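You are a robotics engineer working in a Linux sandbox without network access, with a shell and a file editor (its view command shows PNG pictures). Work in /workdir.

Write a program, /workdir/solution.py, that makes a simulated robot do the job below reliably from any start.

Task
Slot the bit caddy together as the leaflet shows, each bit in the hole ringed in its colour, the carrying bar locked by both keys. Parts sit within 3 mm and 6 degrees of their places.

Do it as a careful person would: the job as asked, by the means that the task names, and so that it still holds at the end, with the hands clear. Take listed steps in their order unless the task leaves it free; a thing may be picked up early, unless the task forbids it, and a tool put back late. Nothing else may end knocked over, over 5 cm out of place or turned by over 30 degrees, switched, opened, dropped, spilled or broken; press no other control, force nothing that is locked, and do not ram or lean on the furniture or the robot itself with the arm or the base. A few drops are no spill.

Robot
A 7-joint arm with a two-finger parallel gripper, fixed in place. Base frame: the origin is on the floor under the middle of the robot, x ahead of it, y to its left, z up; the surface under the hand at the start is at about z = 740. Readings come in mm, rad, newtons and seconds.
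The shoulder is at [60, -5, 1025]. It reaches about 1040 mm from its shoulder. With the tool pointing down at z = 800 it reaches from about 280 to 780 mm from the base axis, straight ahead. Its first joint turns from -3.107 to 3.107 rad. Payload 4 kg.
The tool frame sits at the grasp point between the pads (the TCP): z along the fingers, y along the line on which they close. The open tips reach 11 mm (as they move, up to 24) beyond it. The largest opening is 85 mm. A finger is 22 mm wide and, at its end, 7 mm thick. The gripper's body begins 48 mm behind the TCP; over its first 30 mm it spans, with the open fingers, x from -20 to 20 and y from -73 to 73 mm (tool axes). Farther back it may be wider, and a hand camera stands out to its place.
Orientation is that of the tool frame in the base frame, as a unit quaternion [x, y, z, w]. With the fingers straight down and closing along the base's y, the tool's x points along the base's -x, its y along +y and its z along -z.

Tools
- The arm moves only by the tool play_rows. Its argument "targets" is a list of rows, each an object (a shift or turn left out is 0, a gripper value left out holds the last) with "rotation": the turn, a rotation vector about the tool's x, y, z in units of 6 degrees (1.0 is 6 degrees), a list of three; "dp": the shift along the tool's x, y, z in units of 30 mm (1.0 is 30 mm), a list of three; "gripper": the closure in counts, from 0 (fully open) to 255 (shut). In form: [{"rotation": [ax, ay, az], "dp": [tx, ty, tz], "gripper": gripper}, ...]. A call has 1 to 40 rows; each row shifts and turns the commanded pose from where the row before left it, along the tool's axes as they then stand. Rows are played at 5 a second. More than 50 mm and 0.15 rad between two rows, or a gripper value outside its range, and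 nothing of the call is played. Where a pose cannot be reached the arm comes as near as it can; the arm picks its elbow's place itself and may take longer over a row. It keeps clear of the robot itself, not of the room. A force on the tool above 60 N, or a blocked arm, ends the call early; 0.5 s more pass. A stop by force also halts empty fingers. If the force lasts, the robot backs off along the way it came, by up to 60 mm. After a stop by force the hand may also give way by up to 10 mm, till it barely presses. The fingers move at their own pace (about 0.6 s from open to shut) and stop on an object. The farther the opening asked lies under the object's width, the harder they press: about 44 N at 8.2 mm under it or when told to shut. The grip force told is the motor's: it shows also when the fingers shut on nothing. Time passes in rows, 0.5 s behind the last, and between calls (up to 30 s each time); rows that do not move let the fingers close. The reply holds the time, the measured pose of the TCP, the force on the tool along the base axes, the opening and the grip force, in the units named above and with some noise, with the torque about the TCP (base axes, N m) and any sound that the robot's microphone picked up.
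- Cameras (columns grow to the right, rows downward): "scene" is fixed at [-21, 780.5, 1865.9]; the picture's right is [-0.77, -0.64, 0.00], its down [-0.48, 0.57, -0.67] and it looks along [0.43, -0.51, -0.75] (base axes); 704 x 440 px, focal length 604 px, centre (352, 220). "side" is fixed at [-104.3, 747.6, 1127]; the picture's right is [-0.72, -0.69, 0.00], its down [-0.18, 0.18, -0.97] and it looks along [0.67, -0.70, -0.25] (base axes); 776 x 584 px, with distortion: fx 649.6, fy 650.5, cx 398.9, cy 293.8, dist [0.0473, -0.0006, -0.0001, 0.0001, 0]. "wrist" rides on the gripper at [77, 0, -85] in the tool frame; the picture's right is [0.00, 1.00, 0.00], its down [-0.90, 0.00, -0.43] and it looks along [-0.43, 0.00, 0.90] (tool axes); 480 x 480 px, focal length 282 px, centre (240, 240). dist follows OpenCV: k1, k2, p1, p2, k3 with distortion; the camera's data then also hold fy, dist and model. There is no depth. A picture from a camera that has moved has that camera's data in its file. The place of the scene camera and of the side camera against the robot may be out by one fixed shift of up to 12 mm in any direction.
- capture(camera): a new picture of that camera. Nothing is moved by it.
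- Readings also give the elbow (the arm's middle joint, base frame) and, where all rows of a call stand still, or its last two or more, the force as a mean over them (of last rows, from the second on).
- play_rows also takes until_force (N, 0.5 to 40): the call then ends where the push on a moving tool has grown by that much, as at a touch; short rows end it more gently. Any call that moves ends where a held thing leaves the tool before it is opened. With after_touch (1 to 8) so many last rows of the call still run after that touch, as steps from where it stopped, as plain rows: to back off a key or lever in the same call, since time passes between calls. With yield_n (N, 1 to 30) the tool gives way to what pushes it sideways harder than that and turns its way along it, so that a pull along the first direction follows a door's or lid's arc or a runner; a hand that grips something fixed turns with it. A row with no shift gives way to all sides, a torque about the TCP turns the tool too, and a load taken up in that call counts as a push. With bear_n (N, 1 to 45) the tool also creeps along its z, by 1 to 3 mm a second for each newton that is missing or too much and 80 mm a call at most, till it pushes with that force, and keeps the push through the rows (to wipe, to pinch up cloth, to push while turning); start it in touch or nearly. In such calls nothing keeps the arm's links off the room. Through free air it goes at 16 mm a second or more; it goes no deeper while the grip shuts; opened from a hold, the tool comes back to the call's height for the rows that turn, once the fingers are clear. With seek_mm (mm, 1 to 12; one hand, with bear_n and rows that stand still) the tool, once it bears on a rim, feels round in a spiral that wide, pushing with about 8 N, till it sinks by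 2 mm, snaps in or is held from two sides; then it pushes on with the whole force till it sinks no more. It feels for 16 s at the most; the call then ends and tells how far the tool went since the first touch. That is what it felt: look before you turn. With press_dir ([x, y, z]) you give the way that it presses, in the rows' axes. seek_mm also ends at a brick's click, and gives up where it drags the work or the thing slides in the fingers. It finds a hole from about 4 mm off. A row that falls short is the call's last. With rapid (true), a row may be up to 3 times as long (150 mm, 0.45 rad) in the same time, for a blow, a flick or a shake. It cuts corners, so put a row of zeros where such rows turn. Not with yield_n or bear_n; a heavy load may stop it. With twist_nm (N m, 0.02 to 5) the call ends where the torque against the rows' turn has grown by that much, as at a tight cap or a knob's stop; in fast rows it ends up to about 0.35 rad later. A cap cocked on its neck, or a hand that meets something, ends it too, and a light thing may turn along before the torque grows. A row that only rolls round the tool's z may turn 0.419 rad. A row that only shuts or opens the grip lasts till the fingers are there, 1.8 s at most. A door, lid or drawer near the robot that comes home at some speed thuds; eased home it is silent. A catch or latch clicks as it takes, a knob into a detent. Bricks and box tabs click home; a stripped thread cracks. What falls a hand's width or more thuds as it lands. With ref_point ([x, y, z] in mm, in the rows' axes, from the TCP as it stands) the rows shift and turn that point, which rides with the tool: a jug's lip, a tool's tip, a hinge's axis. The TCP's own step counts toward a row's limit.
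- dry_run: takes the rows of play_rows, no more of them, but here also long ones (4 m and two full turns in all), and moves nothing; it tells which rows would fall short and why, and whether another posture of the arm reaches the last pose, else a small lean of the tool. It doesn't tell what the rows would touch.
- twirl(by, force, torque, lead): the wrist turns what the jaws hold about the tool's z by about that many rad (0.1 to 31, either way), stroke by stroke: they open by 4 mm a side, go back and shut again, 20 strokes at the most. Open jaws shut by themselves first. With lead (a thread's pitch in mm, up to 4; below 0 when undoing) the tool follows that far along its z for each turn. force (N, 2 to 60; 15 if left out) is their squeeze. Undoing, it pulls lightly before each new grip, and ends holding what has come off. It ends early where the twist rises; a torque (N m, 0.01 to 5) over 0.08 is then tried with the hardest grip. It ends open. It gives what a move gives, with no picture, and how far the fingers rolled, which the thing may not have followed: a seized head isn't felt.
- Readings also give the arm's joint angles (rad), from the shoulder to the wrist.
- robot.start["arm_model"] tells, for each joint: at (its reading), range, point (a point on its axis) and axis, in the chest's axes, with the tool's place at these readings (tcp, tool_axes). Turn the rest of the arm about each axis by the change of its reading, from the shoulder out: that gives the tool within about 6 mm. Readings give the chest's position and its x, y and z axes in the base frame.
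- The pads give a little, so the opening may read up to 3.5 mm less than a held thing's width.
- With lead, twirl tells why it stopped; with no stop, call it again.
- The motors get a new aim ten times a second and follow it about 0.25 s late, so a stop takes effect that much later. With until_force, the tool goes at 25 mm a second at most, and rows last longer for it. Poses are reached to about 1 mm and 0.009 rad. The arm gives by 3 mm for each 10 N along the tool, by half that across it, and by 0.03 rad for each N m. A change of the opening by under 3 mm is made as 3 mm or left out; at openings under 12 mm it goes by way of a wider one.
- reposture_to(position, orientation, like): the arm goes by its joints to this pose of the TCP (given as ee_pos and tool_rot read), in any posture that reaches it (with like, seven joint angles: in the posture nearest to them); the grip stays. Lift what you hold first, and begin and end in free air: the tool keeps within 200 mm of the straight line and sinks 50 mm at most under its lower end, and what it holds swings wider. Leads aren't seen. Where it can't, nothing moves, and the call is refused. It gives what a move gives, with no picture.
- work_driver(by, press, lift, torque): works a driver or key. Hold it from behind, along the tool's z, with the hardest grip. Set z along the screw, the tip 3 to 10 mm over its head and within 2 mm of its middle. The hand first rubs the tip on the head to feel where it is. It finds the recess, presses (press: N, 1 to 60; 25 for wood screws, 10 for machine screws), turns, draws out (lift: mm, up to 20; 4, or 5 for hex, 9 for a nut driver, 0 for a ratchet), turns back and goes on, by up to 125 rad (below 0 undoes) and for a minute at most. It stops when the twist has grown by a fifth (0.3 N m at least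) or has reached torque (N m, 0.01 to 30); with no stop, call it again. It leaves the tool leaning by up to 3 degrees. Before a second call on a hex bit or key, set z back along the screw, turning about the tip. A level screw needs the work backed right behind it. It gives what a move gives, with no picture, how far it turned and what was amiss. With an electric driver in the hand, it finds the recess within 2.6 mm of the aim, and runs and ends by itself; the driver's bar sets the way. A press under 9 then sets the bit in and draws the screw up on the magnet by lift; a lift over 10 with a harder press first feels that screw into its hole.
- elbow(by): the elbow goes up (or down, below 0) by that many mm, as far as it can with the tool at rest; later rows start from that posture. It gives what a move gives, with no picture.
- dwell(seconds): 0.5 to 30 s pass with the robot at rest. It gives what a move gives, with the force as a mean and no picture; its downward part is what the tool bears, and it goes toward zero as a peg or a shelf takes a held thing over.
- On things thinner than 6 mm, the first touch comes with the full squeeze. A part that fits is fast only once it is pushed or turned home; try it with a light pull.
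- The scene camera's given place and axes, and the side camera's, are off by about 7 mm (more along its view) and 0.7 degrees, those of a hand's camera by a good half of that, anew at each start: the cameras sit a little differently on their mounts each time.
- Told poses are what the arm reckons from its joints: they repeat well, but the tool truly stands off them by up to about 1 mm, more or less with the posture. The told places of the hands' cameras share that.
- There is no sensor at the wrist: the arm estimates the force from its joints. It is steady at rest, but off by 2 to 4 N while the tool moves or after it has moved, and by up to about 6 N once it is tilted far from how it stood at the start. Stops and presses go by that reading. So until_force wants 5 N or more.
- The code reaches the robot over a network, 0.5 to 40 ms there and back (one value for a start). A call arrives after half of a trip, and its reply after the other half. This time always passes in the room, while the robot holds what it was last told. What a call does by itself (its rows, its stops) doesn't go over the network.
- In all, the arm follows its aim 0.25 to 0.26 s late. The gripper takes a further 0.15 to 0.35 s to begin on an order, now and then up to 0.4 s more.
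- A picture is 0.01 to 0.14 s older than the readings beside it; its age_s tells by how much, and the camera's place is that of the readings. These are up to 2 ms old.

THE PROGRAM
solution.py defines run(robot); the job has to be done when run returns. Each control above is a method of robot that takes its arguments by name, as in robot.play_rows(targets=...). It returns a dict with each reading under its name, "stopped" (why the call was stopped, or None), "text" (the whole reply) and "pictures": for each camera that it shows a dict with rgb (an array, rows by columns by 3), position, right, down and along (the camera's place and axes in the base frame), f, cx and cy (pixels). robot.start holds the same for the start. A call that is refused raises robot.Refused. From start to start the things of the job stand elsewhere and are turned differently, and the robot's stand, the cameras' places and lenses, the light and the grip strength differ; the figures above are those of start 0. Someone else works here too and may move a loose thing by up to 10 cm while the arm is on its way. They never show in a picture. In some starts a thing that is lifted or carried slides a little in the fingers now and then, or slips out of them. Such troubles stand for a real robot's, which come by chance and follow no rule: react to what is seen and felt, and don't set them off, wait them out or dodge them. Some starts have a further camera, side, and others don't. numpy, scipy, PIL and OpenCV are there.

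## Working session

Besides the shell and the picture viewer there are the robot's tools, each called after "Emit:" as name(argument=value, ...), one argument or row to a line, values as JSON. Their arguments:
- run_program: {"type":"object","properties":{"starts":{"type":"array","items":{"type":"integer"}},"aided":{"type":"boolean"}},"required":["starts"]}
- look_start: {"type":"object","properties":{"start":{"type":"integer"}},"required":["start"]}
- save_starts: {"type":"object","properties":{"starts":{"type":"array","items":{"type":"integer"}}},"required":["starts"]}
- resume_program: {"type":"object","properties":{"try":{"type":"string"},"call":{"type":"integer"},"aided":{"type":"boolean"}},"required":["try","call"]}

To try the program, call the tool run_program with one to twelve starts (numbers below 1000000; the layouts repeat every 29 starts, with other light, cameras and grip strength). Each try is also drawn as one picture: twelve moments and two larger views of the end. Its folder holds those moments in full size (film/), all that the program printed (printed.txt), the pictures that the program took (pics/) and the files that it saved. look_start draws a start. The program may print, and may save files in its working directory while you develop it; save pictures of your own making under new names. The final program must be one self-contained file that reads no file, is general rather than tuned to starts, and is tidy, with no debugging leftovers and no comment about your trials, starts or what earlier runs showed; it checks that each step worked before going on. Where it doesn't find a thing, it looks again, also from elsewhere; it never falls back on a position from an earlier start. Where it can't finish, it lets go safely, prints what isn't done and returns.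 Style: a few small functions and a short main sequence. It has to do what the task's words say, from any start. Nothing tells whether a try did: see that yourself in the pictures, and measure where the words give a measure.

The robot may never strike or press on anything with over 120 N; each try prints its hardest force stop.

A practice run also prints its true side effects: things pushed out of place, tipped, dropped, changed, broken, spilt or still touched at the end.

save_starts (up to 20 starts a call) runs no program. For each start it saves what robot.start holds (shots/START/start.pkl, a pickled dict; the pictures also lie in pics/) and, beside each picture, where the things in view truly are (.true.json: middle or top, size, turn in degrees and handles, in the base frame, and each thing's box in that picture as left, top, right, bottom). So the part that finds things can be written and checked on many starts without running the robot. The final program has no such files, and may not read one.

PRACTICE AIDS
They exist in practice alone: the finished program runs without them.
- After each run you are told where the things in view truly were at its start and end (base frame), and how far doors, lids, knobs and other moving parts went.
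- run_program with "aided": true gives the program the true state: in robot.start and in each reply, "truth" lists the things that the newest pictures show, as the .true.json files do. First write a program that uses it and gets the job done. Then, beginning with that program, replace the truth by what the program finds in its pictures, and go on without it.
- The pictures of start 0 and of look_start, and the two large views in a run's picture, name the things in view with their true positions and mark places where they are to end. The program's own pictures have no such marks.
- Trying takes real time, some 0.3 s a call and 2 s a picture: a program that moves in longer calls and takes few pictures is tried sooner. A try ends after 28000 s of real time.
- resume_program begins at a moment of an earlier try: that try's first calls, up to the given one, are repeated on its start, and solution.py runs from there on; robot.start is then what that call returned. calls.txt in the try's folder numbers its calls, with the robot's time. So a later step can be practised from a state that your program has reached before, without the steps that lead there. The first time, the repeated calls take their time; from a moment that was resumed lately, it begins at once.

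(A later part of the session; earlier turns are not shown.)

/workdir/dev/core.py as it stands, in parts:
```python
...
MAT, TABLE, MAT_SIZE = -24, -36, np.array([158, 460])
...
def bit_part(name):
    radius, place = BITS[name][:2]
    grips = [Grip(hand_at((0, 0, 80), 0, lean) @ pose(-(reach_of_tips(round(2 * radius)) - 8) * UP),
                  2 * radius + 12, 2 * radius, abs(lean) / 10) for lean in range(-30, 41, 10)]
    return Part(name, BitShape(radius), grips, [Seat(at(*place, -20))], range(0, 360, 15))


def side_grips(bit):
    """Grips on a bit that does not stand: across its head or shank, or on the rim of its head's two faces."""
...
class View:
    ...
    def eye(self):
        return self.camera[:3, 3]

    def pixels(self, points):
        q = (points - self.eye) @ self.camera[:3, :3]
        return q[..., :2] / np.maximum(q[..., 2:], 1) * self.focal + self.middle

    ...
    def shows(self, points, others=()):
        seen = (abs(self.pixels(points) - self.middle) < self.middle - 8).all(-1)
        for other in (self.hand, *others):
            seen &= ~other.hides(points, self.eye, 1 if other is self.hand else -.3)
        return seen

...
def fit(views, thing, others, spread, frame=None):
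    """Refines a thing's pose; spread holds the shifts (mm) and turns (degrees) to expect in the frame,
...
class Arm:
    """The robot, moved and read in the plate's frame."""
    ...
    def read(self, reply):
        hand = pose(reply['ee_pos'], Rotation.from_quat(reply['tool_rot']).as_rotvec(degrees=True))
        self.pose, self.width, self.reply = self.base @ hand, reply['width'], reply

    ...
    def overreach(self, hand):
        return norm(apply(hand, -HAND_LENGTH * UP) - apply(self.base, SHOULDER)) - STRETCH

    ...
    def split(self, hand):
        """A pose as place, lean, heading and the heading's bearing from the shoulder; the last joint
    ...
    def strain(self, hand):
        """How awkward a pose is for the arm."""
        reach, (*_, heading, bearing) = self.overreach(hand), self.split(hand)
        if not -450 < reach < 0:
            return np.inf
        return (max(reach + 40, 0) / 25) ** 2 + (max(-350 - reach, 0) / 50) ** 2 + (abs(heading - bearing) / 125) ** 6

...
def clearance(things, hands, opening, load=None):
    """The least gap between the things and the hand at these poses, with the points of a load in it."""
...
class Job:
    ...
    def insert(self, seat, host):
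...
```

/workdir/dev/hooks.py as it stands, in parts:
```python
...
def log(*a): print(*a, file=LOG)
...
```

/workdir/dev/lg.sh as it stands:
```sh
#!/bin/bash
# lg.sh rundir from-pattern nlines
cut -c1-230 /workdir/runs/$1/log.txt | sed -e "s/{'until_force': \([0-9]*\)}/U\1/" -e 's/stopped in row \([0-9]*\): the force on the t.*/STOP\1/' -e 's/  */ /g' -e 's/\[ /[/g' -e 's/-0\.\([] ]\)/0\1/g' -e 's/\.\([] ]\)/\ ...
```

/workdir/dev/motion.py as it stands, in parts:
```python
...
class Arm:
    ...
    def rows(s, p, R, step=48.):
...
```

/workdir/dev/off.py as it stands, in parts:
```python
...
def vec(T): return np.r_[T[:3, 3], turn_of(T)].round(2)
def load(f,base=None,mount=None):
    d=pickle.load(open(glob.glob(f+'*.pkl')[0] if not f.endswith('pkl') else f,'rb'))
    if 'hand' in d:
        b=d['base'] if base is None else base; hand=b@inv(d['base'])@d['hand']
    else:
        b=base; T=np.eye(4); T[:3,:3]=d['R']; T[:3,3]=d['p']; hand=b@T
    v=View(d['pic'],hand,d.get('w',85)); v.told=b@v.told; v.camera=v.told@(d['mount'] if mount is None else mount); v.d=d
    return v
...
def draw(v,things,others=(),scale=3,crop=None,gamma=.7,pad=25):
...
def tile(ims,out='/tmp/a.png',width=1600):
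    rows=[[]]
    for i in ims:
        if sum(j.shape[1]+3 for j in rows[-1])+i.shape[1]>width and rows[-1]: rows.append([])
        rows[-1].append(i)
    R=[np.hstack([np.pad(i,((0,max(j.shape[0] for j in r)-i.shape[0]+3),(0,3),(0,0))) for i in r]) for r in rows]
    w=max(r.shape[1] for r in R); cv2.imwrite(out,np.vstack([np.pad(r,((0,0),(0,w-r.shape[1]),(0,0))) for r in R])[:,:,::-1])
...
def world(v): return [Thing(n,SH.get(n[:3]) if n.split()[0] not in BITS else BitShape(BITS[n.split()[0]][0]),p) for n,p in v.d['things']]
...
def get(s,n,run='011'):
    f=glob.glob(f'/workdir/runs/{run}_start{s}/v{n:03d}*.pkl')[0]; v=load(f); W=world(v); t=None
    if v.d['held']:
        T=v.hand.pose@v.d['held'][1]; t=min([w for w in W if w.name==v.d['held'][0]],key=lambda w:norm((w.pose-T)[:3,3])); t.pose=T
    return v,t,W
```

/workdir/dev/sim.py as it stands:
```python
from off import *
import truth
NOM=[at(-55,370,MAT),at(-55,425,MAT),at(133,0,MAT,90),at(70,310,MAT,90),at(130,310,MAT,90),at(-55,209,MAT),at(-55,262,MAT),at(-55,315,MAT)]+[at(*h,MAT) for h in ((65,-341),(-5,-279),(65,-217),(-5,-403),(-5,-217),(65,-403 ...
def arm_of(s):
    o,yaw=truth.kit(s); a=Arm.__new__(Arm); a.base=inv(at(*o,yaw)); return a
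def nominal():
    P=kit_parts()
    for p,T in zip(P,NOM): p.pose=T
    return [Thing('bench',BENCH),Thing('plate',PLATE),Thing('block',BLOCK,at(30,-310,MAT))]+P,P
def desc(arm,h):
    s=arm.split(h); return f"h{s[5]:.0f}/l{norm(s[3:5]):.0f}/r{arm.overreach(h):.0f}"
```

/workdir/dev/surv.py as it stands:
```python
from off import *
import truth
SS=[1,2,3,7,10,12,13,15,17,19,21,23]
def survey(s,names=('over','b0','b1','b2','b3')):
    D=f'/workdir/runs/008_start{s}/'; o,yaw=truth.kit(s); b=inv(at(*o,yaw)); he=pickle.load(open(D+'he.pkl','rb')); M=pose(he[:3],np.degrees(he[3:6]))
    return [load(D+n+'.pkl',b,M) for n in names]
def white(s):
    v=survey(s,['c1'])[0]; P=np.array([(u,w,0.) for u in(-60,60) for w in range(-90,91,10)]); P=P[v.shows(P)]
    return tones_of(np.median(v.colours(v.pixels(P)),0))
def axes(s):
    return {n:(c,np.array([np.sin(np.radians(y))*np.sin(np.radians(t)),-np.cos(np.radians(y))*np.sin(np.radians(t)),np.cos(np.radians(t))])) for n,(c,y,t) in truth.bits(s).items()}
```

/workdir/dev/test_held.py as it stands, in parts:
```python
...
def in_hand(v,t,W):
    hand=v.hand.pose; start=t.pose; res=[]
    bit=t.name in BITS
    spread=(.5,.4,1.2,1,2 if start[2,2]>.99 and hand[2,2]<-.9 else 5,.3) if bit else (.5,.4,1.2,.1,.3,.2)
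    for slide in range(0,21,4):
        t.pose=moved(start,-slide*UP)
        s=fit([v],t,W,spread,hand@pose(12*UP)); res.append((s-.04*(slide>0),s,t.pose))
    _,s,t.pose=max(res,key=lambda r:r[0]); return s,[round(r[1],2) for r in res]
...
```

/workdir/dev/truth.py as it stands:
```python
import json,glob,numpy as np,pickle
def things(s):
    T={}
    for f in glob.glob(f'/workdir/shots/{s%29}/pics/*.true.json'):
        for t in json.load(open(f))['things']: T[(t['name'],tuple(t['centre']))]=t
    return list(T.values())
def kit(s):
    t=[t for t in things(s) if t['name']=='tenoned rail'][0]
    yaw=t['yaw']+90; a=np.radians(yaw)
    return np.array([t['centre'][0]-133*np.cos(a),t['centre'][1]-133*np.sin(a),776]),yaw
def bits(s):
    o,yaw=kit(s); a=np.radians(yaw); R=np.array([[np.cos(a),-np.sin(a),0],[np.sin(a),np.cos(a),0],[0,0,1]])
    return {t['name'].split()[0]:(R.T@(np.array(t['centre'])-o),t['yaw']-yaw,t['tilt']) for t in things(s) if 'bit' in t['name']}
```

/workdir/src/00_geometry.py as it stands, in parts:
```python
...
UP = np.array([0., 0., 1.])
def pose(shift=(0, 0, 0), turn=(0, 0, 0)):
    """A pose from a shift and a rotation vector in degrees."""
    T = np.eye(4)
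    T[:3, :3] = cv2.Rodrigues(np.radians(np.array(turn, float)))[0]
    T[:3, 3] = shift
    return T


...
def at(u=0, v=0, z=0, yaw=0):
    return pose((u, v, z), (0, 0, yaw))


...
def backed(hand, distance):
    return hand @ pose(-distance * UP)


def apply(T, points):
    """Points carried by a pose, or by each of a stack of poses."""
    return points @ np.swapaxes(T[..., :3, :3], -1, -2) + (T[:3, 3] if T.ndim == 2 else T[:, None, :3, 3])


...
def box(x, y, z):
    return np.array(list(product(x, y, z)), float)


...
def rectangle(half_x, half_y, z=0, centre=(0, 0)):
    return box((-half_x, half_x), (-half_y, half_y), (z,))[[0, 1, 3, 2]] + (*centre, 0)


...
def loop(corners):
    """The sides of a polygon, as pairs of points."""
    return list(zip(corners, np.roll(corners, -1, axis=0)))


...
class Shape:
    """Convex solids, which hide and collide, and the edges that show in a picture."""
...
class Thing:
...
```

```bash
cd /workdir
python - <<'E'
import sys; sys.path.insert(0,'/workdir/dev')
from truth import *
for s in range(29):
    B=bits(s); print(s,' '.join(f"{n[:3]}({p[0]:.0f},{p[1]:.0f},{p[2]:.0f})t{t}" for n,(p,y,t) in B.items() if t>5 or not any(abs(p[0]-u)<4 and abs(p[1]-v)<4 for u in(-5,65) for v in (-217,-279,-341,-403))), '' if len(B)==8 else f'only {len(B)}')
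print({t['name'] for s in range(29) for t in things(s)})
E
```

```text
0 gre(2,-443,-16)t85 blu(120,-195,-15)t83 
1 gre(-73,-442,-18)t82 blu(116,-213,-15)t83 pur(-56,-251,-14)t81 bla(116,-303,-12)t80 
2 gre(-49,-421,-16)t85 pur(-48,-263,-14)t81 bla(90,-351,19)t0 
3 gre(-41,-366,-16)t85 blu(135,-228,-16)t82 pur(-54,-245,-14)t81 bla(150,-332,-19)t89 
4 gre(-87,-379,-16)t85 blu(108,-237,-15)t83 
5 gre(-36,-437,-16)t84 blu(113,-213,-15)t83 bla(117,-337,-12)t80 
6 gre(-92,-457,-20)t97 
7 gre(-1,-438,-16)t85 pur(-55,-286,-14)t81 bla(143,-324,-19)t89 
8 gre(-86,-419,-16)t85 blu(126,-199,-15)t83 
9 blu(112,-234,-15)t83 pur(-50,-292,-14)t81 bla(111,-341,-12)t80 
10 gre(-76,-444,-16)t85 blu(160,-248,7)t0 
11 gre(18,-446,-16)t85 pur(-62,-242,-14)t81 
12 gre(26,-452,-16)t85 blu(124,-185,-15)t83 bla(227,-446,-24)t79 
13 gre(-39,-373,-3)t65 blu(99,-192,-15)t83 bla(154,-365,-19)t89 
14 gre(-64,-391,-16)t85 blu(121,-198,-15)t83 bla(114,-345,-12)t80 
15 gre(-88,-403,-16)t85 blu(120,-202,-15)t83 pur(-27,-255,3)t69 
16 gre(-4,-443,-16)t85 blu(141,-217,-17)t79 bla(157,-408,-19)t89 
17 gre(-30,-447,-18)t81 blu(130,-242,-15)t83 pur(-38,-301,-14)t81 bla(156,-345,-19)t89 
18 gre(-75,-446,-16)t85 blu(116,-230,-15)t83 bla(90,-333,19)t0 
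19 gre(41,-448,-8)t55 blu(126,-198,-15)t83 pur(-37,-297,-14)t81 bla(119,-312,-12)t80 
20 gre(51,-504,-28)t84 blu(128,-187,-15)t82 pur(-54,-270,-14)t81 bla(135,-351,-14)t76 
21 gre(-33,-449,-18)t81 blu(78,-128,3)t110 pur(-31,-266,2)t66 
22 gre(-19,-543,-28)t84 blu(132,-235,-15)t83 bla(181,-359,-20)t87 
23 gre(-89,-370,-16)t85 blu(97,-187,-11)t91 pur(-36,-278,-1)t62 
24 gre(27,-440,-16)t85 blu(102,-196,-15)t83 pur(-48,-265,-14)t81 
25 gre(-52,-379,-16)t85 blu(106,-208,-15)t83 pur(-35,-255,-1)t62 bla(129,-349,-12)t80 
26 gre(-54,-360,-16)t85 blu(122,-197,-15)t83 pur(-47,-265,-14)t81 
27 gre(-63,-396,-16)t85 blu(122,-200,-15)t83 bla(120,-344,-12)t80 
28 gre(-48,-421,-16)t84 blu(98,-222,-15)t83 pur(-52,-264,-14)t81 bla(163,-366,-19)t89 
{'purple boring bit', 'tenoned rail', 'green boring bit', 'long side rail', 'white boring bit', 'orange boring bit', 'red boring bit', 'cross divider', 'blue boring bit', 'black boring bit', 'yellow boring bit', 'gable end'}
```

```bash
cd /workdir && cat dev/test_loose.py; dev/lg.sh 011_start198 "===== green" 24 | cut -c1-170; dev/lg.sh 011_start94 "===== green" 14 | cut -c1-170
```

```text
import sys; sys.path.insert(0,'/workdir/dev')
from sim import *
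from surv import survey,white,axes
volume = np.mgrid[-180:280:4, -600:-40:4, -28:62:4].reshape(3, -1).T.astype(float)
for s in map(int,sys.argv[1:]):
    V=survey(s); w=white(s); A=axes(s); W,P=nominal(); arm=arm_of(s); block=W[2]; bits=P[8:16]
    fit(V,block,W[:3],(2,2,.3,0,0,1)); heads=apply(block.pose,BLOCK_HOLES+80*UP)
    for b in bits: b.pose=None
    line=f'{s}:'; t0=time.time()
    for points in (heads,volume):
        for b in bits:
            if b.pose is None:
                b.pose=np.eye(4); sup=spot_bit(V,w,b,[t for t in W if t.pose is not None],points); e=norm(apply(b.pose,43.5*UP)-A[b.name][0])
                if sup<(.6 if points is heads else .4): b.pose=None
                if points is volume or b.pose is not None and (e>2.5 or sup<.7): line+=f" {b.name[:3]} {sup:.2f}/{e:.1f}"
    pickle.dump({b.name:b.pose for b in bits},open(f'/tmp/bits{s}.pk','wb'))
    line+=f' {time.time()-t0:.0f}s |'
    for b in bits:
        if b.pose is not None and b.pose[2,2]<.9:
            free=[h for h in BLOCK_HOLES if all(o.pose is None or o.pose[2,2]<.9 or norm((o.pose[:3,3]-apply(block.pose,h))[:2])>10 for o in bits)]
            r=next(plans(arm,[t for t in W if t.pose is not None],b,side_grips(b.shape.radius),[Seat(block.pose@pose(h*(1,1,0)),-UP,24) for h in free]),None)
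            if r is None: line+=f' {b.name[:3]} NONE'; continue
            c,pl=r; g=pl.grip.hand; line+=f" {b.name[:3]} c{c:.0f} w{pl.grip.width:.0f} a{np.degrees(np.arccos(-g[2,2]))*np.sign(g[2,0]):.0f} {desc(arm,b.pose@at(yaw=pl.spin)@g)}"; b.pose=pl.seat.pose
    print(line,f'{time.time()-t0:.0f}s',flush=True)
===== green
 plan 17.3 w 14 [32.54 -5 80 ] [-1 0 0] src [-11 -465 14 32 -8 -74 -34] dst [-88 -416 20 -5 3 -30 -34] 0
 143.7 n20 [-42.3 -505.2 61.5] e[0.6 -0.8 0 ][0.3 -0.3 0.3] F[-1 0 1] w21.8 q[0.6 1.6 -0.8] 
 look v026_green
 145.4 n6 [4.6 -494.3 75.2] e[0.6 0.1 -0.4][0 0.1 -0.2] F[-1 -1 1] w21.8 
 look v027_green
 measured green 0.62 [67.37 -430.68 6.46 22.03 -101.51 -4.32]
 plan 17.1 w 14 [32.54 -5 80 ] [-1 0 0] src [-14 -457 17 17 -11 -79 -34] dst [-88 -416 20 -5 3 -30 -34] 0
 159.2 n7 [-22.2 -470.9 58 ] e[0.4 -0.1 -0.7][0 0.3 0 ] F[-1 -2 1] w21.8 
 look v028_green
 measured green 0.62 [68.17 -431.7 5.48 21.37 -100.72 -4.97]
 162.3 n11 [-13.9 -457.3 16.5] e[-0.3 0.2 -0.4][-0.1 0 0.1] F[0 -1 1] w21.8 U8 
 163.8 n2 [-13.2 -458.3 18.1] e[0.4 -0.8 1.2][-0.1 -0.2 0.1] F[0 -2 4] w0.0 
 T NEW green boring bit [34 -440 -13] -88.0 90
TROUBLE green the fingers missed the green
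 look v029_green
 165.3 n2 [-13.3 -457.7 17.2] e[0.3 -0.2 0.3][-0.1 -0.2 0.1] F[1 -2 4] w8.2 
 T NEW green boring bit [38 -444 -12] -95.0 91
 166.6 n4 [-22.6 -472.3 64.3] e[-0.3 0 0.5][-0.2 -0.2 0.1] F[0 0 0] w8.2 
 T NEW green boring bit [38 -447 -16] -97.0 84
 look v030_green
===== green
 plan 17.0 w 14 [32.54 -5 80 ] [-1 0 0] src [-14 -458 17 17 -10 -80 -34] dst [-88 -416 20 -5 3 -30 -34] 0
 178.0 n5 [-49 -480.3 71.9] e[0 0.1 -0.4][-0.1 -0.2 0.1] F[0 -1 0] w22.1 
===== green
 plan 10.6 w 22 [18.21 0 92.55] [-0.71 0 -0.71] src [-47 -447 9 17 -48 -3 -54] dst [50 -350 68 23 -39 -150 -42] 24
 168.0 n9 [-93.4 -488.9 44 ] e[-0.2 -1.3 2 ][0.1 -0.3 0.1] F[0 -1 -3] w30.0 q[0.1 1.3 1.2] 
 look v032_green
 169.7 n6 [-97.3 -439 56.1] e[-0.3 1 -0.9][0.1 0 0 ] F[1 1 -1] w30.0 
 look v033_green
 measured green 0.81 [46.49 -435.79 -17.35 4 -87.04 0.23]
TROUBLE green no plan
 look v034_green
 178.1 n2 [-97.3 -439.2 56.2] e[-0.2 0.6 -0.6][0.1 0 0 ] F[1 1 -1] w30.0 
 179.4 n4 [-134 -452.5 87.5] e[-0.1 0 -0.5][0.1 0 0 ] F[1 0 -1] w30.0 
 look v035_green
===== green
TROUBLE green no plan
```

```bash
cd /workdir && cat dev/sim.py; cat > /tmp/t.py <<'E'
import sys; sys.path.insert(0,'/workdir/dev')
from off import *
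ims=[]
for s,ns in ((198,(26,27,28)),(94,(32,33,34))):
    for n in ns:
        v,t,W=get(s,n); g=[w for w in W if w.name=='green'][0]; c=v.pixels(apply(g.pose,50*UP)).clip(130,350)
        ims.append(draw(v,[g],W,scale=2.3,crop=(c[0]-130,c[1]-130,c[0]+130,c[1]+130)))
tile(ims,width=1900)
v,t,W=get(94,34); g=[w for w in W if w.name=='green'][0]
class R: start=dict(ee_pos=[0,0,0],tool_rot=[0,1,0,0],width=85)
arm=Arm(R); arm.base=v.d['base']; b=bit_part('green'); b.pose=g.pose; W=[w for w in W if w is not g]
print(vec(arm.base),vec(b.pose),[(w.name,vec(w.pose)) for w in W if w.name in ('block',)])
for gr in side_grips(b)[-6:]:
    R_=[]
    for sp in b.spins:
        h=b.pose@at(yaw=sp)@gr.hand
        if h[2,2]<-.6: R_.append((sp,round(clearance(W,[h],gr.width),1),round(clearance(W,[h,backed(h,20)],gr.opening),1),round(arm.strain(h),1),round(arm.overreach(h))))
    print(R_)
E
rm -f /tmp/a.png; OMP_NUM_THREADS=1 python /tmp/t.py
```

```text
from off import *
import truth
NOM=[at(-55,370,MAT),at(-55,425,MAT),at(133,0,MAT,90),at(70,310,MAT,90),at(130,310,MAT,90),at(-55,209,MAT),at(-55,262,MAT),at(-55,315,MAT)]+[at(*h,MAT) for h in ((65,-341),(-5,-279),(65,-217),(-5,-403),(-5,-217),(65,-403),(-5,-341),(65,-279))]+[at(-133,0,-14,90),at(-105,-250,MAT),at(-105,-320,MAT)]
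def arm_of(s):
    o,yaw=truth.kit(s); a=Arm.__new__(Arm); a.base=inv(at(*o,yaw)); return a
def nominal():
    P=kit_parts()
    for p,T in zip(P,NOM): p.pose=T
    return [Thing('bench',BENCH),Thing('plate',PLATE),Thing('block',BLOCK,at(30,-310,MAT))]+P,P
def desc(arm,h):
    s=arm.split(h); return f"h{s[5]:.0f}/l{norm(s[3:5]):.0f}/r{arm.overreach(h):.0f}"
[-500.39   65.14 -775.48    0.      0.     45.12] [  46.49 -435.79  -17.35    4.    -87.04    0.23] [('block', array([  31.  , -310.15,  -24.21,    0.  ,    0.  ,    0.01]))]
[(0, np.float64(-1.8), np.float64(-2.0), np.float64(4.1), -8), (15, np.float64(-5.4), np.float64(-6.8), np.float64(2.4), -79), (30, np.float64(-6.6), np.float64(-6.9), np.float64(2.4), -144), (45, np.float64(-8.9), np.float64(-9.7), np.float64(2.4), -196), (315, np.float64(7.3), np.float64(7.2), inf, 189), (330, np.float64(3.8), np.float64(3.8), inf, 130), (345, np.float64(0.7), np.float64(0.6), inf, 63)]
[(0, np.float64(-4.3), np.float64(-5.1), np.float64(3.7), -12), (15, np.float64(-5.7), np.float64(-8.0), np.float64(2.4), -83), (30, np.float64(-7.3), np.float64(-10.3), np.float64(2.4), -147), (45, np.float64(-8.8), np.float64(-10.9), np.float64(2.4), -199), (315, np.float64(3.9), np.float64(3.9), inf, 186), (330, np.float64(1.5), np.float64(1.5), inf, 126), (345, np.float64(-1.4), np.float64(-1.3), inf, 59)]
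[(0, np.float64(3.2), np.float64(3.0), np.float64(4.5), -4), (15, np.float64(-4.4), np.float64(-6.1), np.float64(2.4), -75), (30, np.float64(-3.8), np.float64(-6.0), np.float64(2.4), -141), (45, np.float64(-6.3), np.float64(-6.8), np.float64(2.5), -194), (315, np.float64(3.6), np.float64(3.6), inf, 192), (330, np.float64(8.1), np.float64(8.0), inf, 133), (345, np.float64(5.5), np.float64(5.4), inf, 67)]
[(0, np.float64(-1.8), np.float64(-2.0), np.float64(1.6), -8), (15, np.float64(-5.4), np.float64(-6.8), np.float64(0.0), -79), (30, np.float64(-4.9), np.float64(-6.9), np.float64(0.0), -144), (45, np.float64(-8.9), np.float64(-9.7), np.float64(0.0), -196), (315, np.float64(7.3), np.float64(7.2), inf, 189), (330, np.float64(3.8), np.float64(3.8), inf, 130), (345, np.float64(0.7), np.float64(0.6), inf, 63)]
[(0, np.float64(-4.3), np.float64(-5.1), np.float64(1.3), -12), (15, np.float64(-4.7), np.float64(-8.0), np.float64(0.0), -83), (30, np.float64(-7.3), np.float64(-10.3), np.float64(0.0), -147), (45, np.float64(-8.8), np.float64(-10.9), np.float64(0.0), -199), (315, np.float64(3.9), np.float64(3.9), inf, 186), (330, np.float64(1.5), np.float64(1.5), inf, 126), (345, np.float64(-1.4), np.float64(-1.3), inf, 59)]
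[(0, np.float64(3.2), np.float64(3.0), np.float64(2.1), -4), (15, np.float64(-4.4), np.float64(-6.1), np.float64(0.0), -75), (30, np.float64(-4.8), np.float64(-6.3), np.float64(0.0), -141), (45, np.float64(-6.3), np.float64(-6.8), np.float64(0.0), -194), (315, np.float64(3.6), np.float64(3.6), inf, 192), (330, np.float64(8.1), np.float64(8.0), inf, 133), (345, np.float64(5.5), np.float64(5.4), inf, 67)]
```

View /tmp/a.png

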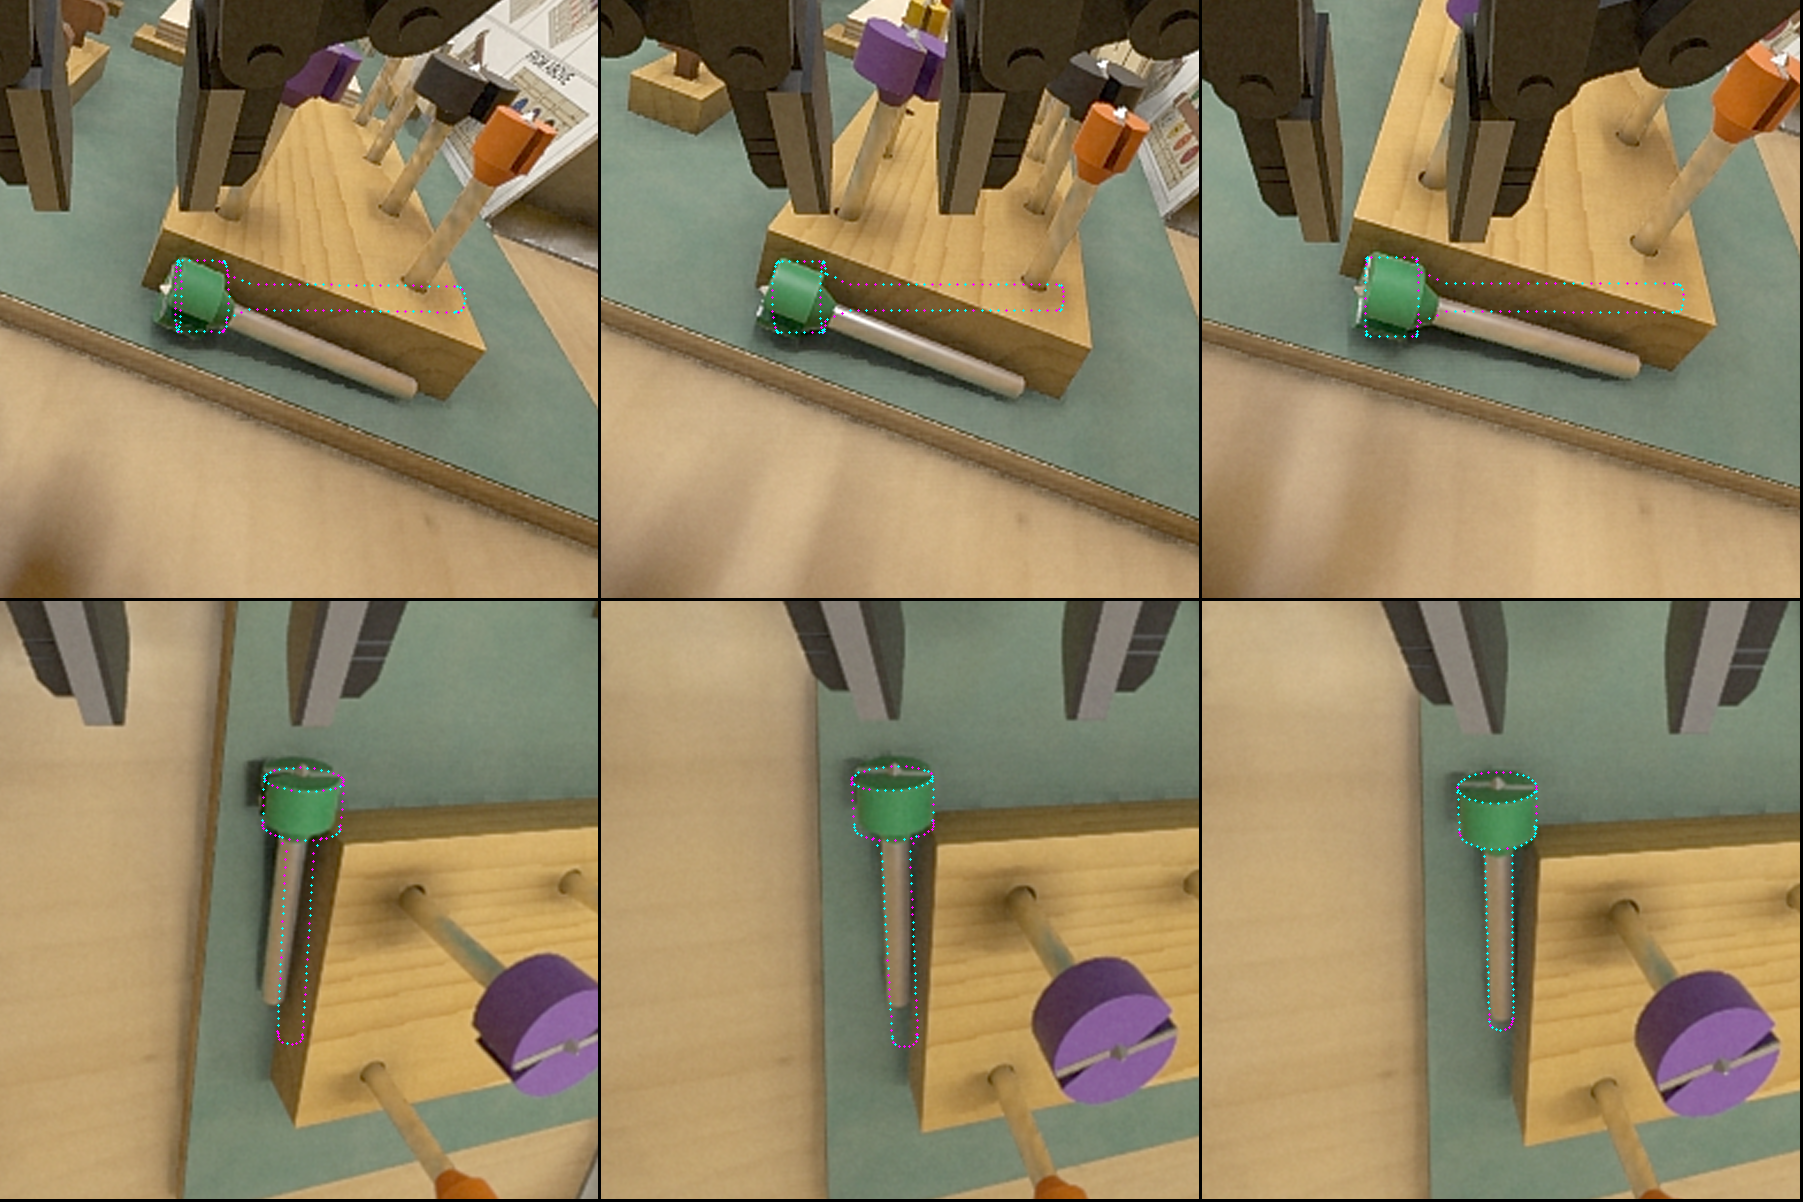

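```bash
cd /workdir && export OMP_NUM_THREADS=1; python dev/test_held.py bits 61 218 > /tmp/o1 & python dev/test_held.py bits 104 > /tmp/o2; wait; cat /tmp/o1 /tmp/o2
```

```text
61: 017_pur 0.99 z-1/-0.8 | 018_pur 0.93 z-2/0.8 | 023_blu 0.93 z-0/-0.1 | 024_blu 0.91 z-1/0.7 t-5 | 025_blu 1.00 z0/-0.5 t-2 | 029_gre 0.91 z-2/-0.4 | 030_gre 0.95 z-2/-1.7 | 039_bla 0.94 z-2/-1.3 | 040_bla 0.89 z-1/-0.8 | 045_bla 0.93 z-0/-0.2 | 046_bla 0.85 z0/-0.8 t-2 | 103_bla 0.93 z0/0.6 | 104_bla 0.97 z-0/0.1 | 109_pur 0.97 z1/0.7 | 110_pur 0.99 z0/-0.1 | 115_red 0.98 z1/1.1 | 116_red 0.85 z1/-0.3 | 121_ora 0.92 z2/2.1 | 122_ora 0.96 z0/0.2 | 127_yel 0.98 z0/0.3 | 128_yel 0.98 z1/-0.2 | 133_whi 1.00 z-0/-0.1 | 134_whi 0.99 z1/0.6 |
218: 017_pur 0.94 z-2/-0.1 | 018_pur 0.89 z-2/0.6 | 023_blu 0.97 z-0/0.6 | 024_blu 0.97 z-1/-0.5 | 029_blu 0.94 z-5/-3.5 x2 | 030_blu 0.84 z-4/-1.0 | 031_blu 0.90 z-4/-1.4 | 035_gre 0.95 z-1/0.1 | 036_gre 0.91 z-0/1.8 |
104: 017_pur 0.64 z-0/2.7 t6 | 018_pur 0.67 z-0/2.5 t7 | 019_pur 0.69 z-4/-0.6 t9 | 023_blu 0.88 z-3/0.1 x4 | 024_blu 0.69 z-3/-0.1 x3 | 029_blu 0.94 z-1/0.4 | 030_blu 0.88 z-0/0.3 | 035_gre 0.84 z-5/-2.4 | 036_gre 0.66 z-4/19.6 t2 x8 | 045_bla 0.82 z-4/-5.5 t-4 | 046_bla 0.87 z-4/-0.3 t-4 x2 | 051_bla 0.81 z-2/-0.7 | 052_bla 0.90 z-1/0.8 | 114_bla 0.87 z-1/0.3 | 115_bla 0.74 z-1/15.6 x4 | 120_blu 0.95 z-1/0.9 | 121_blu 0.97 z-1/0.4 | 126_red 0.91 z-1/0.5 | 127_red 0.71 z-1/0.0 | 132_ora 0.95 z-2/0.0 x2 | 133_ora 0.92 z-3/-0.9 | 138_yel 0.91 z4/5.1 | 139_yel 0.94 z5/2.8 | 144_whi 1.00 z-0/1.0 | 145_whi 0.94 z-0/-0.5 |
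```

```bash
cd /workdir && cat > /tmp/t.py <<'E'
import sys; sys.path.insert(0,'/workdir/dev'); sys.argv=sys.argv[:1]
from test_held import *
ims=[]
for s,n in ((104,17),(104,18),(104,36),(104,115),(104,24),(104,46),(104,127),(61,24)):
    v,t,W=get(s,n); T=t.pose; print(s,n,v.d['w'],in_hand(v,t,W),vec(inv(v.hand.pose)@t.pose@inv(T)@v.hand.pose)); ims.append(draw(v,[t],W,scale=2,crop=(130,130,350,400),gamma=.55))
tile(ims,width=1900)
E
rm -f /tmp/a.png; OMP_NUM_THREADS=1 python /tmp/t.py
```

```text
104 17 27.9 (np.float64(0.6428571428571429), [np.float64(0.57), np.float64(0.64), np.float64(0.56), np.float64(0.59), np.float64(0.63), np.float64(0.63)]) [-0.37  1.13  3.08  2.19  0.63 -0.49]
104 18 27.9 (np.float64(0.6666666666666666), [np.float64(0.67), np.float64(0.55), np.float64(0.66), np.float64(0.46), np.float64(0.55), np.float64(0.56)]) [ 0.15  0.52  2.83  0.29  0.5  -0.28]
104 36 14.1 (np.float64(0.6551724137931034), [np.float64(0.56), np.float64(0.65), np.float64(0.57), np.float64(0.62), np.float64(0.61), np.float64(0.66)]) [-1.26  1.68 19.22  0.19 -6.85  0.23]
104 115 34.8 (np.float64(0.7352941176470589), [np.float64(0.67), np.float64(0.61), np.float64(0.71), np.float64(0.53), np.float64(0.74), np.float64(0.67)]) [-3.2   0.67 15.68 -1.   -0.45 -0.02]
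104 24 25.5 (np.float64(0.6862745098039216), [np.float64(0.69), np.float64(0.69), np.float64(0.73), np.float64(0.59), np.float64(0.6), np.float64(0.52)]) [ 0.24  0.82  0.33 -0.11 -0.8  -0.19]
104 46 34.8 (np.float64(0.8690476190476191), [np.float64(0.81), np.float64(0.87), np.float64(0.8), np.float64(0.76), np.float64(0.57), np.float64(0.5)]) [-1.28  0.33  3.47  1.11 -6.08 -0.18]
104 127 19.5 (np.float64(0.7142857142857143), [np.float64(0.71), np.float64(0.75), np.float64(0.55), np.float64(0.5), np.float64(0.5), np.float64(0.54)]) [-0.04  0.15  0.05 -0.16  0.29 -0.  ]
61 24 8.2 (np.float64(0.9130434782608695), [np.float64(0.91), np.float64(0.79), np.float64(0.73), np.float64(0.76), np.float64(0.75), np.float64(0.75)]) [ 1.03  0.02  0.04  0.29 -5.39 -0.04]
```

View /tmp/a.png

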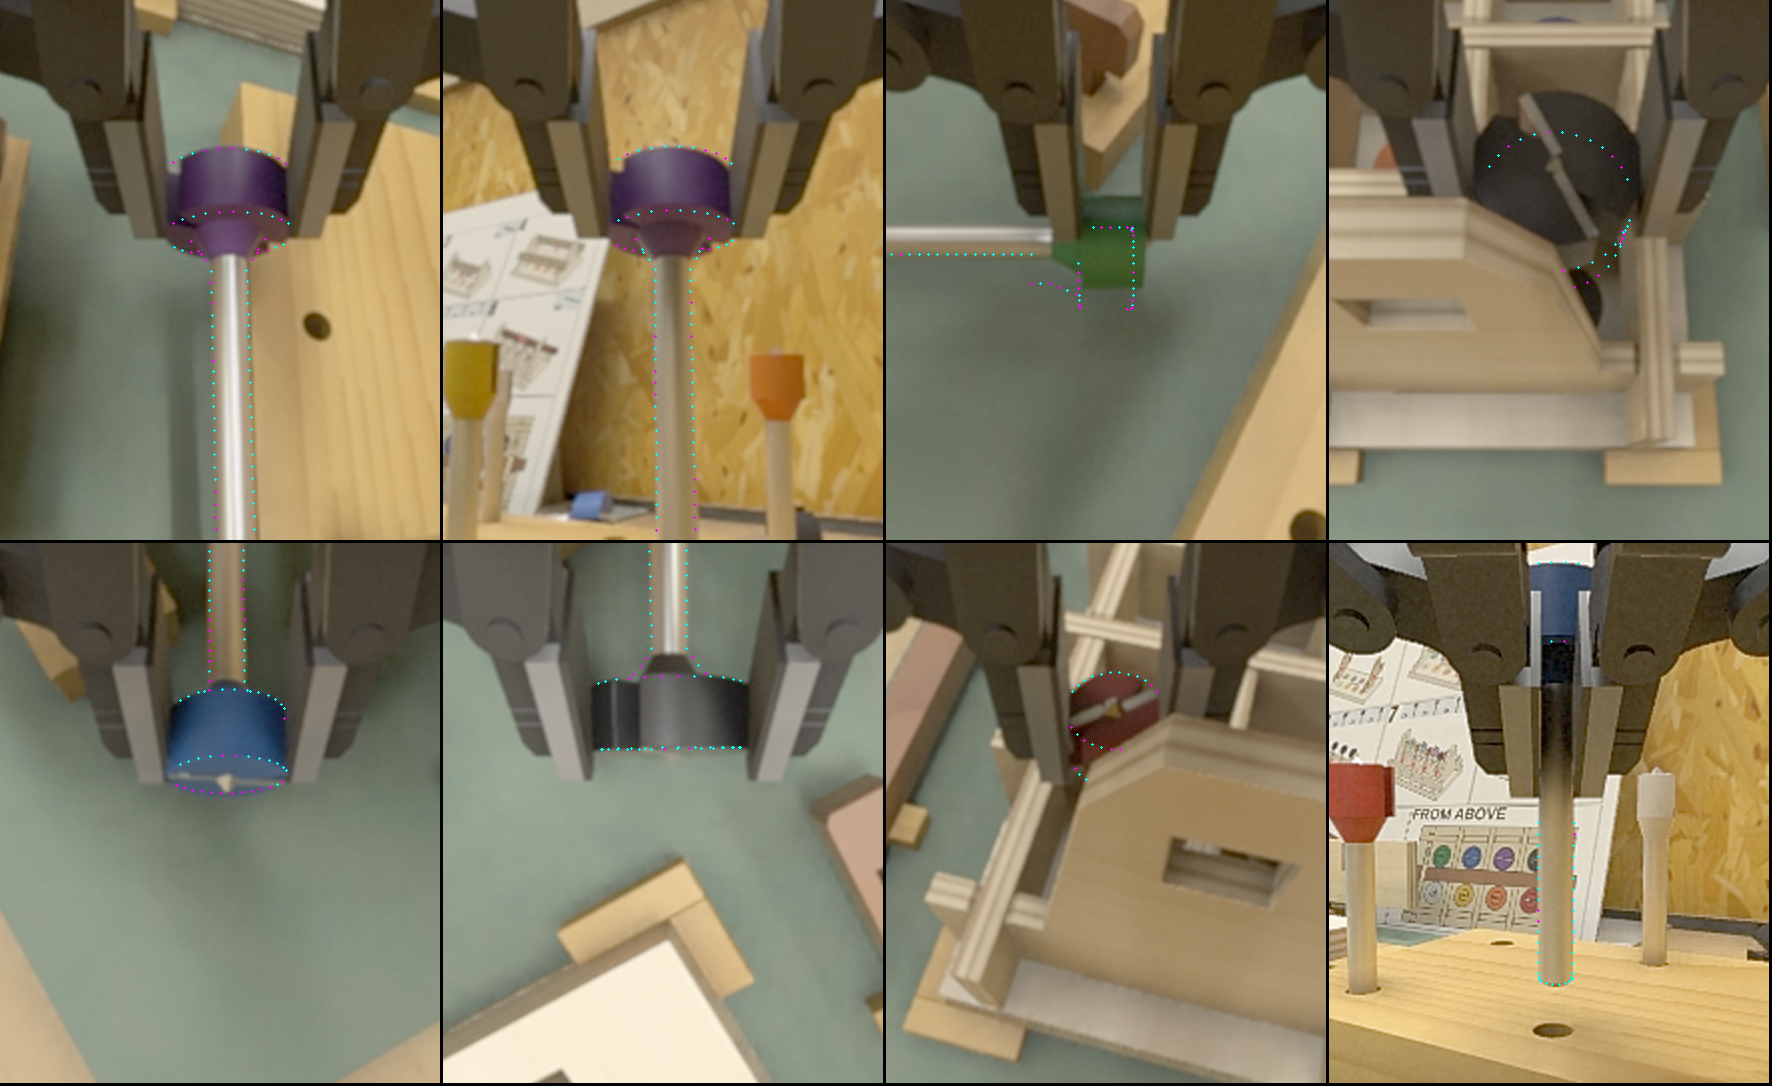

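```bash
cd /workdir
cat > /tmp/t.py <<'E'
import sys; sys.path.insert(0,'/workdir/dev')
from off import *
V=[]
for f in sorted(glob.glob('runs/011_start168/v*.pkl')):
    v=load(f); W=world(v)
    if f.endswith(('side.pkl','divider.pkl')) and v.shows(np.array([[133,0,-12.]])).all(): V.append(v)
print(len(V))
for h in (8,10,12,14,16):
  for g,w in ((5,12),(5.5,12),(5,14),(6,14)):
    sh=Shape([box((-40,40),(s*g,s*w),(0,h)) for s in (1,-1)],[l for s in (1,-1) for l in loop(rectangle(40,(w-g)/2,h,(0,s*(w+g)/2)))])
    t=Thing('c',sh,at(133,0,MAT,90)); s=fit(V,t,[],(.7,.7,2,0,0,.1)); print(h,g,w,round(s,2),vec(t.pose)[:3],end=' | ')
  print()
E
OMP_NUM_THREADS=1 python /tmp/t.py
```

```text
6
8 5 12 0.77 [132.62   0.23 -18.6 ] | 8 5.5 12 0.65 [133.09   0.27 -18.67] | 8 5 14 0.67 [132.47   0.16 -17.71] | 8 6 14 0.88 [133.68   0.24 -18.28] | 
10 5 12 0.77 [132.61   0.24 -20.54] | 10 5.5 12 0.66 [133.11   0.28 -20.69] | 10 5 14 0.65 [132.46   0.14 -19.66] | 10 6 14 0.88 [133.67   0.24 -20.27] | 
12 5 12 0.75 [132.59   0.25 -22.43] | 12 5.5 12 0.68 [133.1    0.27 -22.64] | 12 5 14 0.68 [132.4    0.2  -21.43] | 12 6 14 0.87 [133.66   0.23 -22.23] | 
14 5 12 0.74 [132.62   0.25 -24.52] | 14 5.5 12 0.69 [133.1    0.3  -24.61] | 14 5 14 0.63 [133.37   0.44 -25.01] | 14 6 14 0.86 [133.65   0.27 -24.18] | 
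16 5 12 0.74 [132.61   0.25 -26.49] | 16 5.5 12 0.68 [133.07   0.3  -26.53] | 16 5 14 0.62 [133.38   0.42 -26.99] | 16 6 14 0.87 [133.63   0.47 -26.13] | 
```

```bash
cd /workdir && cat > /tmp/t.py <<'E'
import sys; sys.path.insert(0,'/workdir/dev')
from off import *
R=[]
for f in sorted(glob.glob('runs/011_start*/v*.pkl')):
    d=pickle.load(open(f,'rb')); a=Arm.__new__(Arm); a.base=d['base']; o=a.overreach(d['hand'])
    if o>-4: R.append((round(o,1),f.split('start')[1]))
print(sorted(R)[::-1][:14])
E
python /tmp/t.py; grep -h -i "fell short\|cannot\|reach" runs/011_start*/log.txt | cut -c1-200 | head -5; grep -n -B3 "look v007_survey\|look v013_survey" runs/011_start94/log.txt | cut -c1-200; sed -n 1,12p runs/011_start135/calls.txt | cut -c1-200; tail -3 runs/011_start135/calls.txt | cut -c1-300; tail -3 runs/011_start135/printed.txt | cut -c1-400
```

```text
[(np.float64(4.9), '170/v007_survey.pkl'), (np.float64(4.8), '71/v067_side.pkl'), (np.float64(4.4), '205/v007_survey.pkl'), (np.float64(4.1), '205/v015_green.pkl'), (np.float64(4.0), '104/v021_blue.pkl'), (np.float64(3.6), '218/v021_blue.pkl'), (np.float64(3.3), '205/v014_green.pkl'), (np.float64(2.8), '71/v038_black.pkl'), (np.float64(2.1), '168/v007_survey.pkl'), (np.float64(-0.0), '71/v007_survey.pkl'), (np.float64(-0.3), '170/v067_side.pkl'), (np.float64(-1.5), '218/v020_blue.pkl'), (np.float64(-2.1), '218/v055_tenoned.pkl'), (np.float64(-3.5), '137/v062_side.pkl')]
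17- 33.5 n17 [ -83.8 -470.3  179.7] e[ 0.  -0.3 -0.7][0.  0.2 0.1] F[-1. -0. -1.] w0.0 q[0.6 1.3 0.8]   
18-  look v006_survey
19- 35.7 n8 [  86.6 -419.2  180.3] e[ 0.5  0.8 -0.1][-0.1 -0.   0.1] F[ 1. -0. -1.] w0.0    
20:  look v007_survey
--
29- 47.6 n8 [ 76.5 249.9 181.1] e[ 0.4 -0.1  0.7][ 0.1  0.  -0. ] F[-1.  0. -2.] w0.0    
30-  look v012_survey
31- 50.0 n9 [-34.1 419.8 180.6] e[-0.2 -0.2  0.2][ 0.1  0.  -0. ] F[ 1. -0. -2.] w0.0 q[ 0.9  1.  -1.5]   
32:  look v013_survey
1 3.2 s play_rows
2 7.8 s play_rows
3 7.8 s capture
4 13.9 s play_rows
5 13.9 s capture
6 17.1 s play_rows
7 17.1 s capture
8 18.5 s play_rows
9 18.5 s capture
10 21.7 s play_rows
11 21.7 s capture
12 24.7 s play_rows
37 81.5 s play_rows
38 81.5 s capture
39 84.6 s play_rows
```

```bash
cd /workdir && cat > /tmp/t.py <<'E'
import sys; sys.path.insert(0,'/workdir/dev')
from off import *
import re
for s in (168,170,61,71):
    L=open(f'runs/011_start{s}/log.txt').read().split('\n'); rows=[]; last=None
    for l in L:
        m=re.search(r' n(\d+) \[.*?\] e\[(.*?)\]',l)
        if m: last=(np.array(m.group(2).split(),float),int(m.group(1)),'until' in l)
        m=re.search(r'look (v\d+_\w+)',l)
        if m and 'cal' not in l and 'survey' not in l and norm(last[0])<3:
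            v=load(f'runs/011_start{s}/{m.group(1)}.pkl'); rows.append((last[0],v.hand.pose,v.told,v.d['pic']['age_s']))
    rel=np.median([(inv(h)@t)[:3,3] for e,h,t,a in rows],0); Rr=Rotation.from_matrix([(inv(h)@t)[:3,:3] for e,h,t,a in rows]).mean().as_matrix(); REL=np.eye(4); REL[:3,:3]=Rr; REL[:3,3]=rel
    E=np.array([e for e,*_ in rows]); D=np.array([(t@inv(REL)-h)[:3,3] for e,h,t,a in rows])
    print(s,len(E),'e std',E.std(0).round(2),'d std',D.std(0).round(2),'e+d std',(E+D).std(0).round(2),'corr',[round(np.corrcoef(E[:,i],D[:,i])[0,1],2) for i in range(3)])
E
python /tmp/t.py
```

```text
168 138 e std [0.55 0.4  0.52] d std [0.33 0.33 0.23] e+d std [0.59 0.46 0.51] corr [np.float64(-0.16), np.float64(-0.19), np.float64(-0.25)]
170 137 e std [0.55 0.41 0.62] d std [0.53 0.58 0.24] e+d std [0.72 0.69 0.63] corr [np.float64(-0.11), np.float64(-0.08), np.float64(-0.16)]
61 136 e std [0.48 0.46 0.74] d std [0.34 0.38 0.2 ] e+d std [0.57 0.5  0.73] corr [np.float64(-0.03), np.float64(-0.29), np.float64(-0.21)]
71 136 e std [0.51 0.49 0.71] d std [0.49 0.49 0.25] e+d std [0.61 0.68 0.73] corr [np.float64(-0.25), np.float64(-0.03), np.float64(-0.09)]
```

```bash
cd /workdir && cat > /tmp/t.py <<'E'
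import sys; sys.path.insert(0,'/workdir/dev')
from off import *
for s in (168,170,61,71):
    V=[load(f) for f in sorted(glob.glob(f'runs/011_start{s}/v*.pkl'))[5:]]
    H=np.array([v.hand.pose for v in V]); y=np.array([v.told[:3,3]-v.hand.pose[:3,3] for v in V]); age=np.array([v.d['pic']['age_s'] for v in V])
    for name,extra in (('R',lambda h:np.zeros((3,0))),('R+b',lambda h:np.eye(3)),('R+b+lin',lambda h:np.hstack([np.eye(3),np.kron(np.eye(3),h[:3,3]/100)]))):
        A=np.vstack([np.hstack([h[:3,:3],extra(h)]) for h in H]); x=np.linalg.lstsq(A,y.ravel(),rcond=None)[0]; r=(y.ravel()-A@x).reshape(-1,3)
        print(s,name,r.std(0).round(2),x[:6].round(2))
    if s==170:
        A=np.vstack([h[:3,:3] for h in H]); x=np.linalg.lstsq(A,y.ravel(),rcond=None)[0]; r=(y.ravel()-A@x).reshape(-1,3)
        for i in range(60,84): print('   ',H[i][:3,3].round(),H[i][:3,0].round(1),r[i].round(1),age[i])
E
python /tmp/t.py
```

```text
168 R [0.29 0.3  0.22] [ 76.81   0.37 -85.24]
168 R+b [0.19 0.19 0.2 ] [ 76.85  -0.   -84.63  -0.4   -0.47   0.61]
168 R+b+lin [0.19 0.19 0.19] [ 76.86  -0.02 -84.62  -0.39  -0.46   0.71]
170 R [0.42 0.43 0.25] [ 77.09  -0.56 -85.51]
170 R+b [0.2  0.19 0.23] [ 76.81  -0.04 -84.64   0.68   0.63   0.98]
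170 R+b+lin [0.2  0.19 0.22] [ 76.8   -0.05 -84.61   0.72   0.66   0.89]
    [-56.  -2.  85.] [ 0. -1. -0.] [0.2 1.2 0.4] 0.073
    [155. 299.  83.] [0.  1.  0.2] [1.1 0.1 0.1] 0.096
    [105. 298.  83.] [0.  1.  0.2] [1.3 0.6 0. ] 0.099
    [130. 302.  64.] [-0.   1.   0.2] [ 1.1  0.5 -0.4] 0.095
    [130. 309.  51.] [0.  1.  0.2] [ 1.2  0.6 -0.5] 0.075
    [57.  0. 74.] [ 0.  -1.   0.2] [0.3 0.5 0.4] 0.088
    [57.  8. 97.] [ 0.  -1.   0.2] [ 0.3  0.7 -0. ] 0.081
    [-111.  184.   82.] [ 0.9 -0.   0.3] [ 0.7 -0.   0.2] 0.087
    [-111.  233.   82.] [ 0.9 -0.   0.3] [ 1.   0.3 -0.2] 0.097
    [-105.  209.   61.] [0.9 0.  0.3] [ 1.   0.2 -0.2] 0.093
    [-90. 208.  51.] [ 0.9 -0.   0.3] [ 0.9  0.3 -0.1] 0.083
    [-34. -56.  76.] [ 0.9 -0.   0.3] [0.5 0.2 0.1] 0.076
    [-49. -57.  83.] [ 0.9 -0.   0.3] [0.5 0.3 0.1] 0.099
    [-77. 237.  84.] [ 1. -0. -0.] [0.5 0.1 0. ] 0.078
    [-77. 287.  85.] [ 1. -0. -0.] [0.5 0.4 0.2] 0.088
    [-78. 262.  64.] [ 1.  0. -0.] [ 0.4 -0.2  0.2] 0.078
    [-77. 261.  51.] [ 1. -0. -0.] [0.1 0.2 0.2] 0.091
    [-21.  -1.  76.] [ 1. -0. -0.] [ 0.1 -0.2  0. ] 0.071
    [-22.  -1.  85.] [ 1. -0. -0.] [ 0.2 -0.  -0.1] 0.097
    [-113.  289.   80.] [0.9 0.  0.3] [0.8 0.3 0.4] 0.074
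    [-113.  339.   81.] [ 0.9 -0.   0.3] [1.  0.3 0.3] 0.097
    [-106.  314.   62.] [ 0.9 -0.   0.3] [0.8 0.6 0.3] 0.09
    [-90. 314.  52.] [ 0.9 -0.   0.3] [1.  0.5 0.1] 0.096
    [-34.  56.  75.] [0.9 0.  0.3] [0.9 0.1 0.3] 0.083
61 R [0.33 0.35 0.21] [ 77.31  -0.17 -85.31]
61 R+b [0.17 0.17 0.18] [ 76.84   0.01 -84.53   0.71   0.12   0.89]
61 R+b+lin [0.17 0.17 0.18] [ 76.83   0.   -84.52   0.74   0.14   0.9 ]
71 R [0.38 0.37 0.22] [ 76.7    0.42 -85.5 ]
71 R+b [0.18 0.18 0.19] [ 76.86  -0.01 -84.6   -0.68  -0.55   0.91]
71 R+b+lin [0.18 0.18 0.18] [ 76.87  -0.02 -84.56  -0.66  -0.53   0.94]
```

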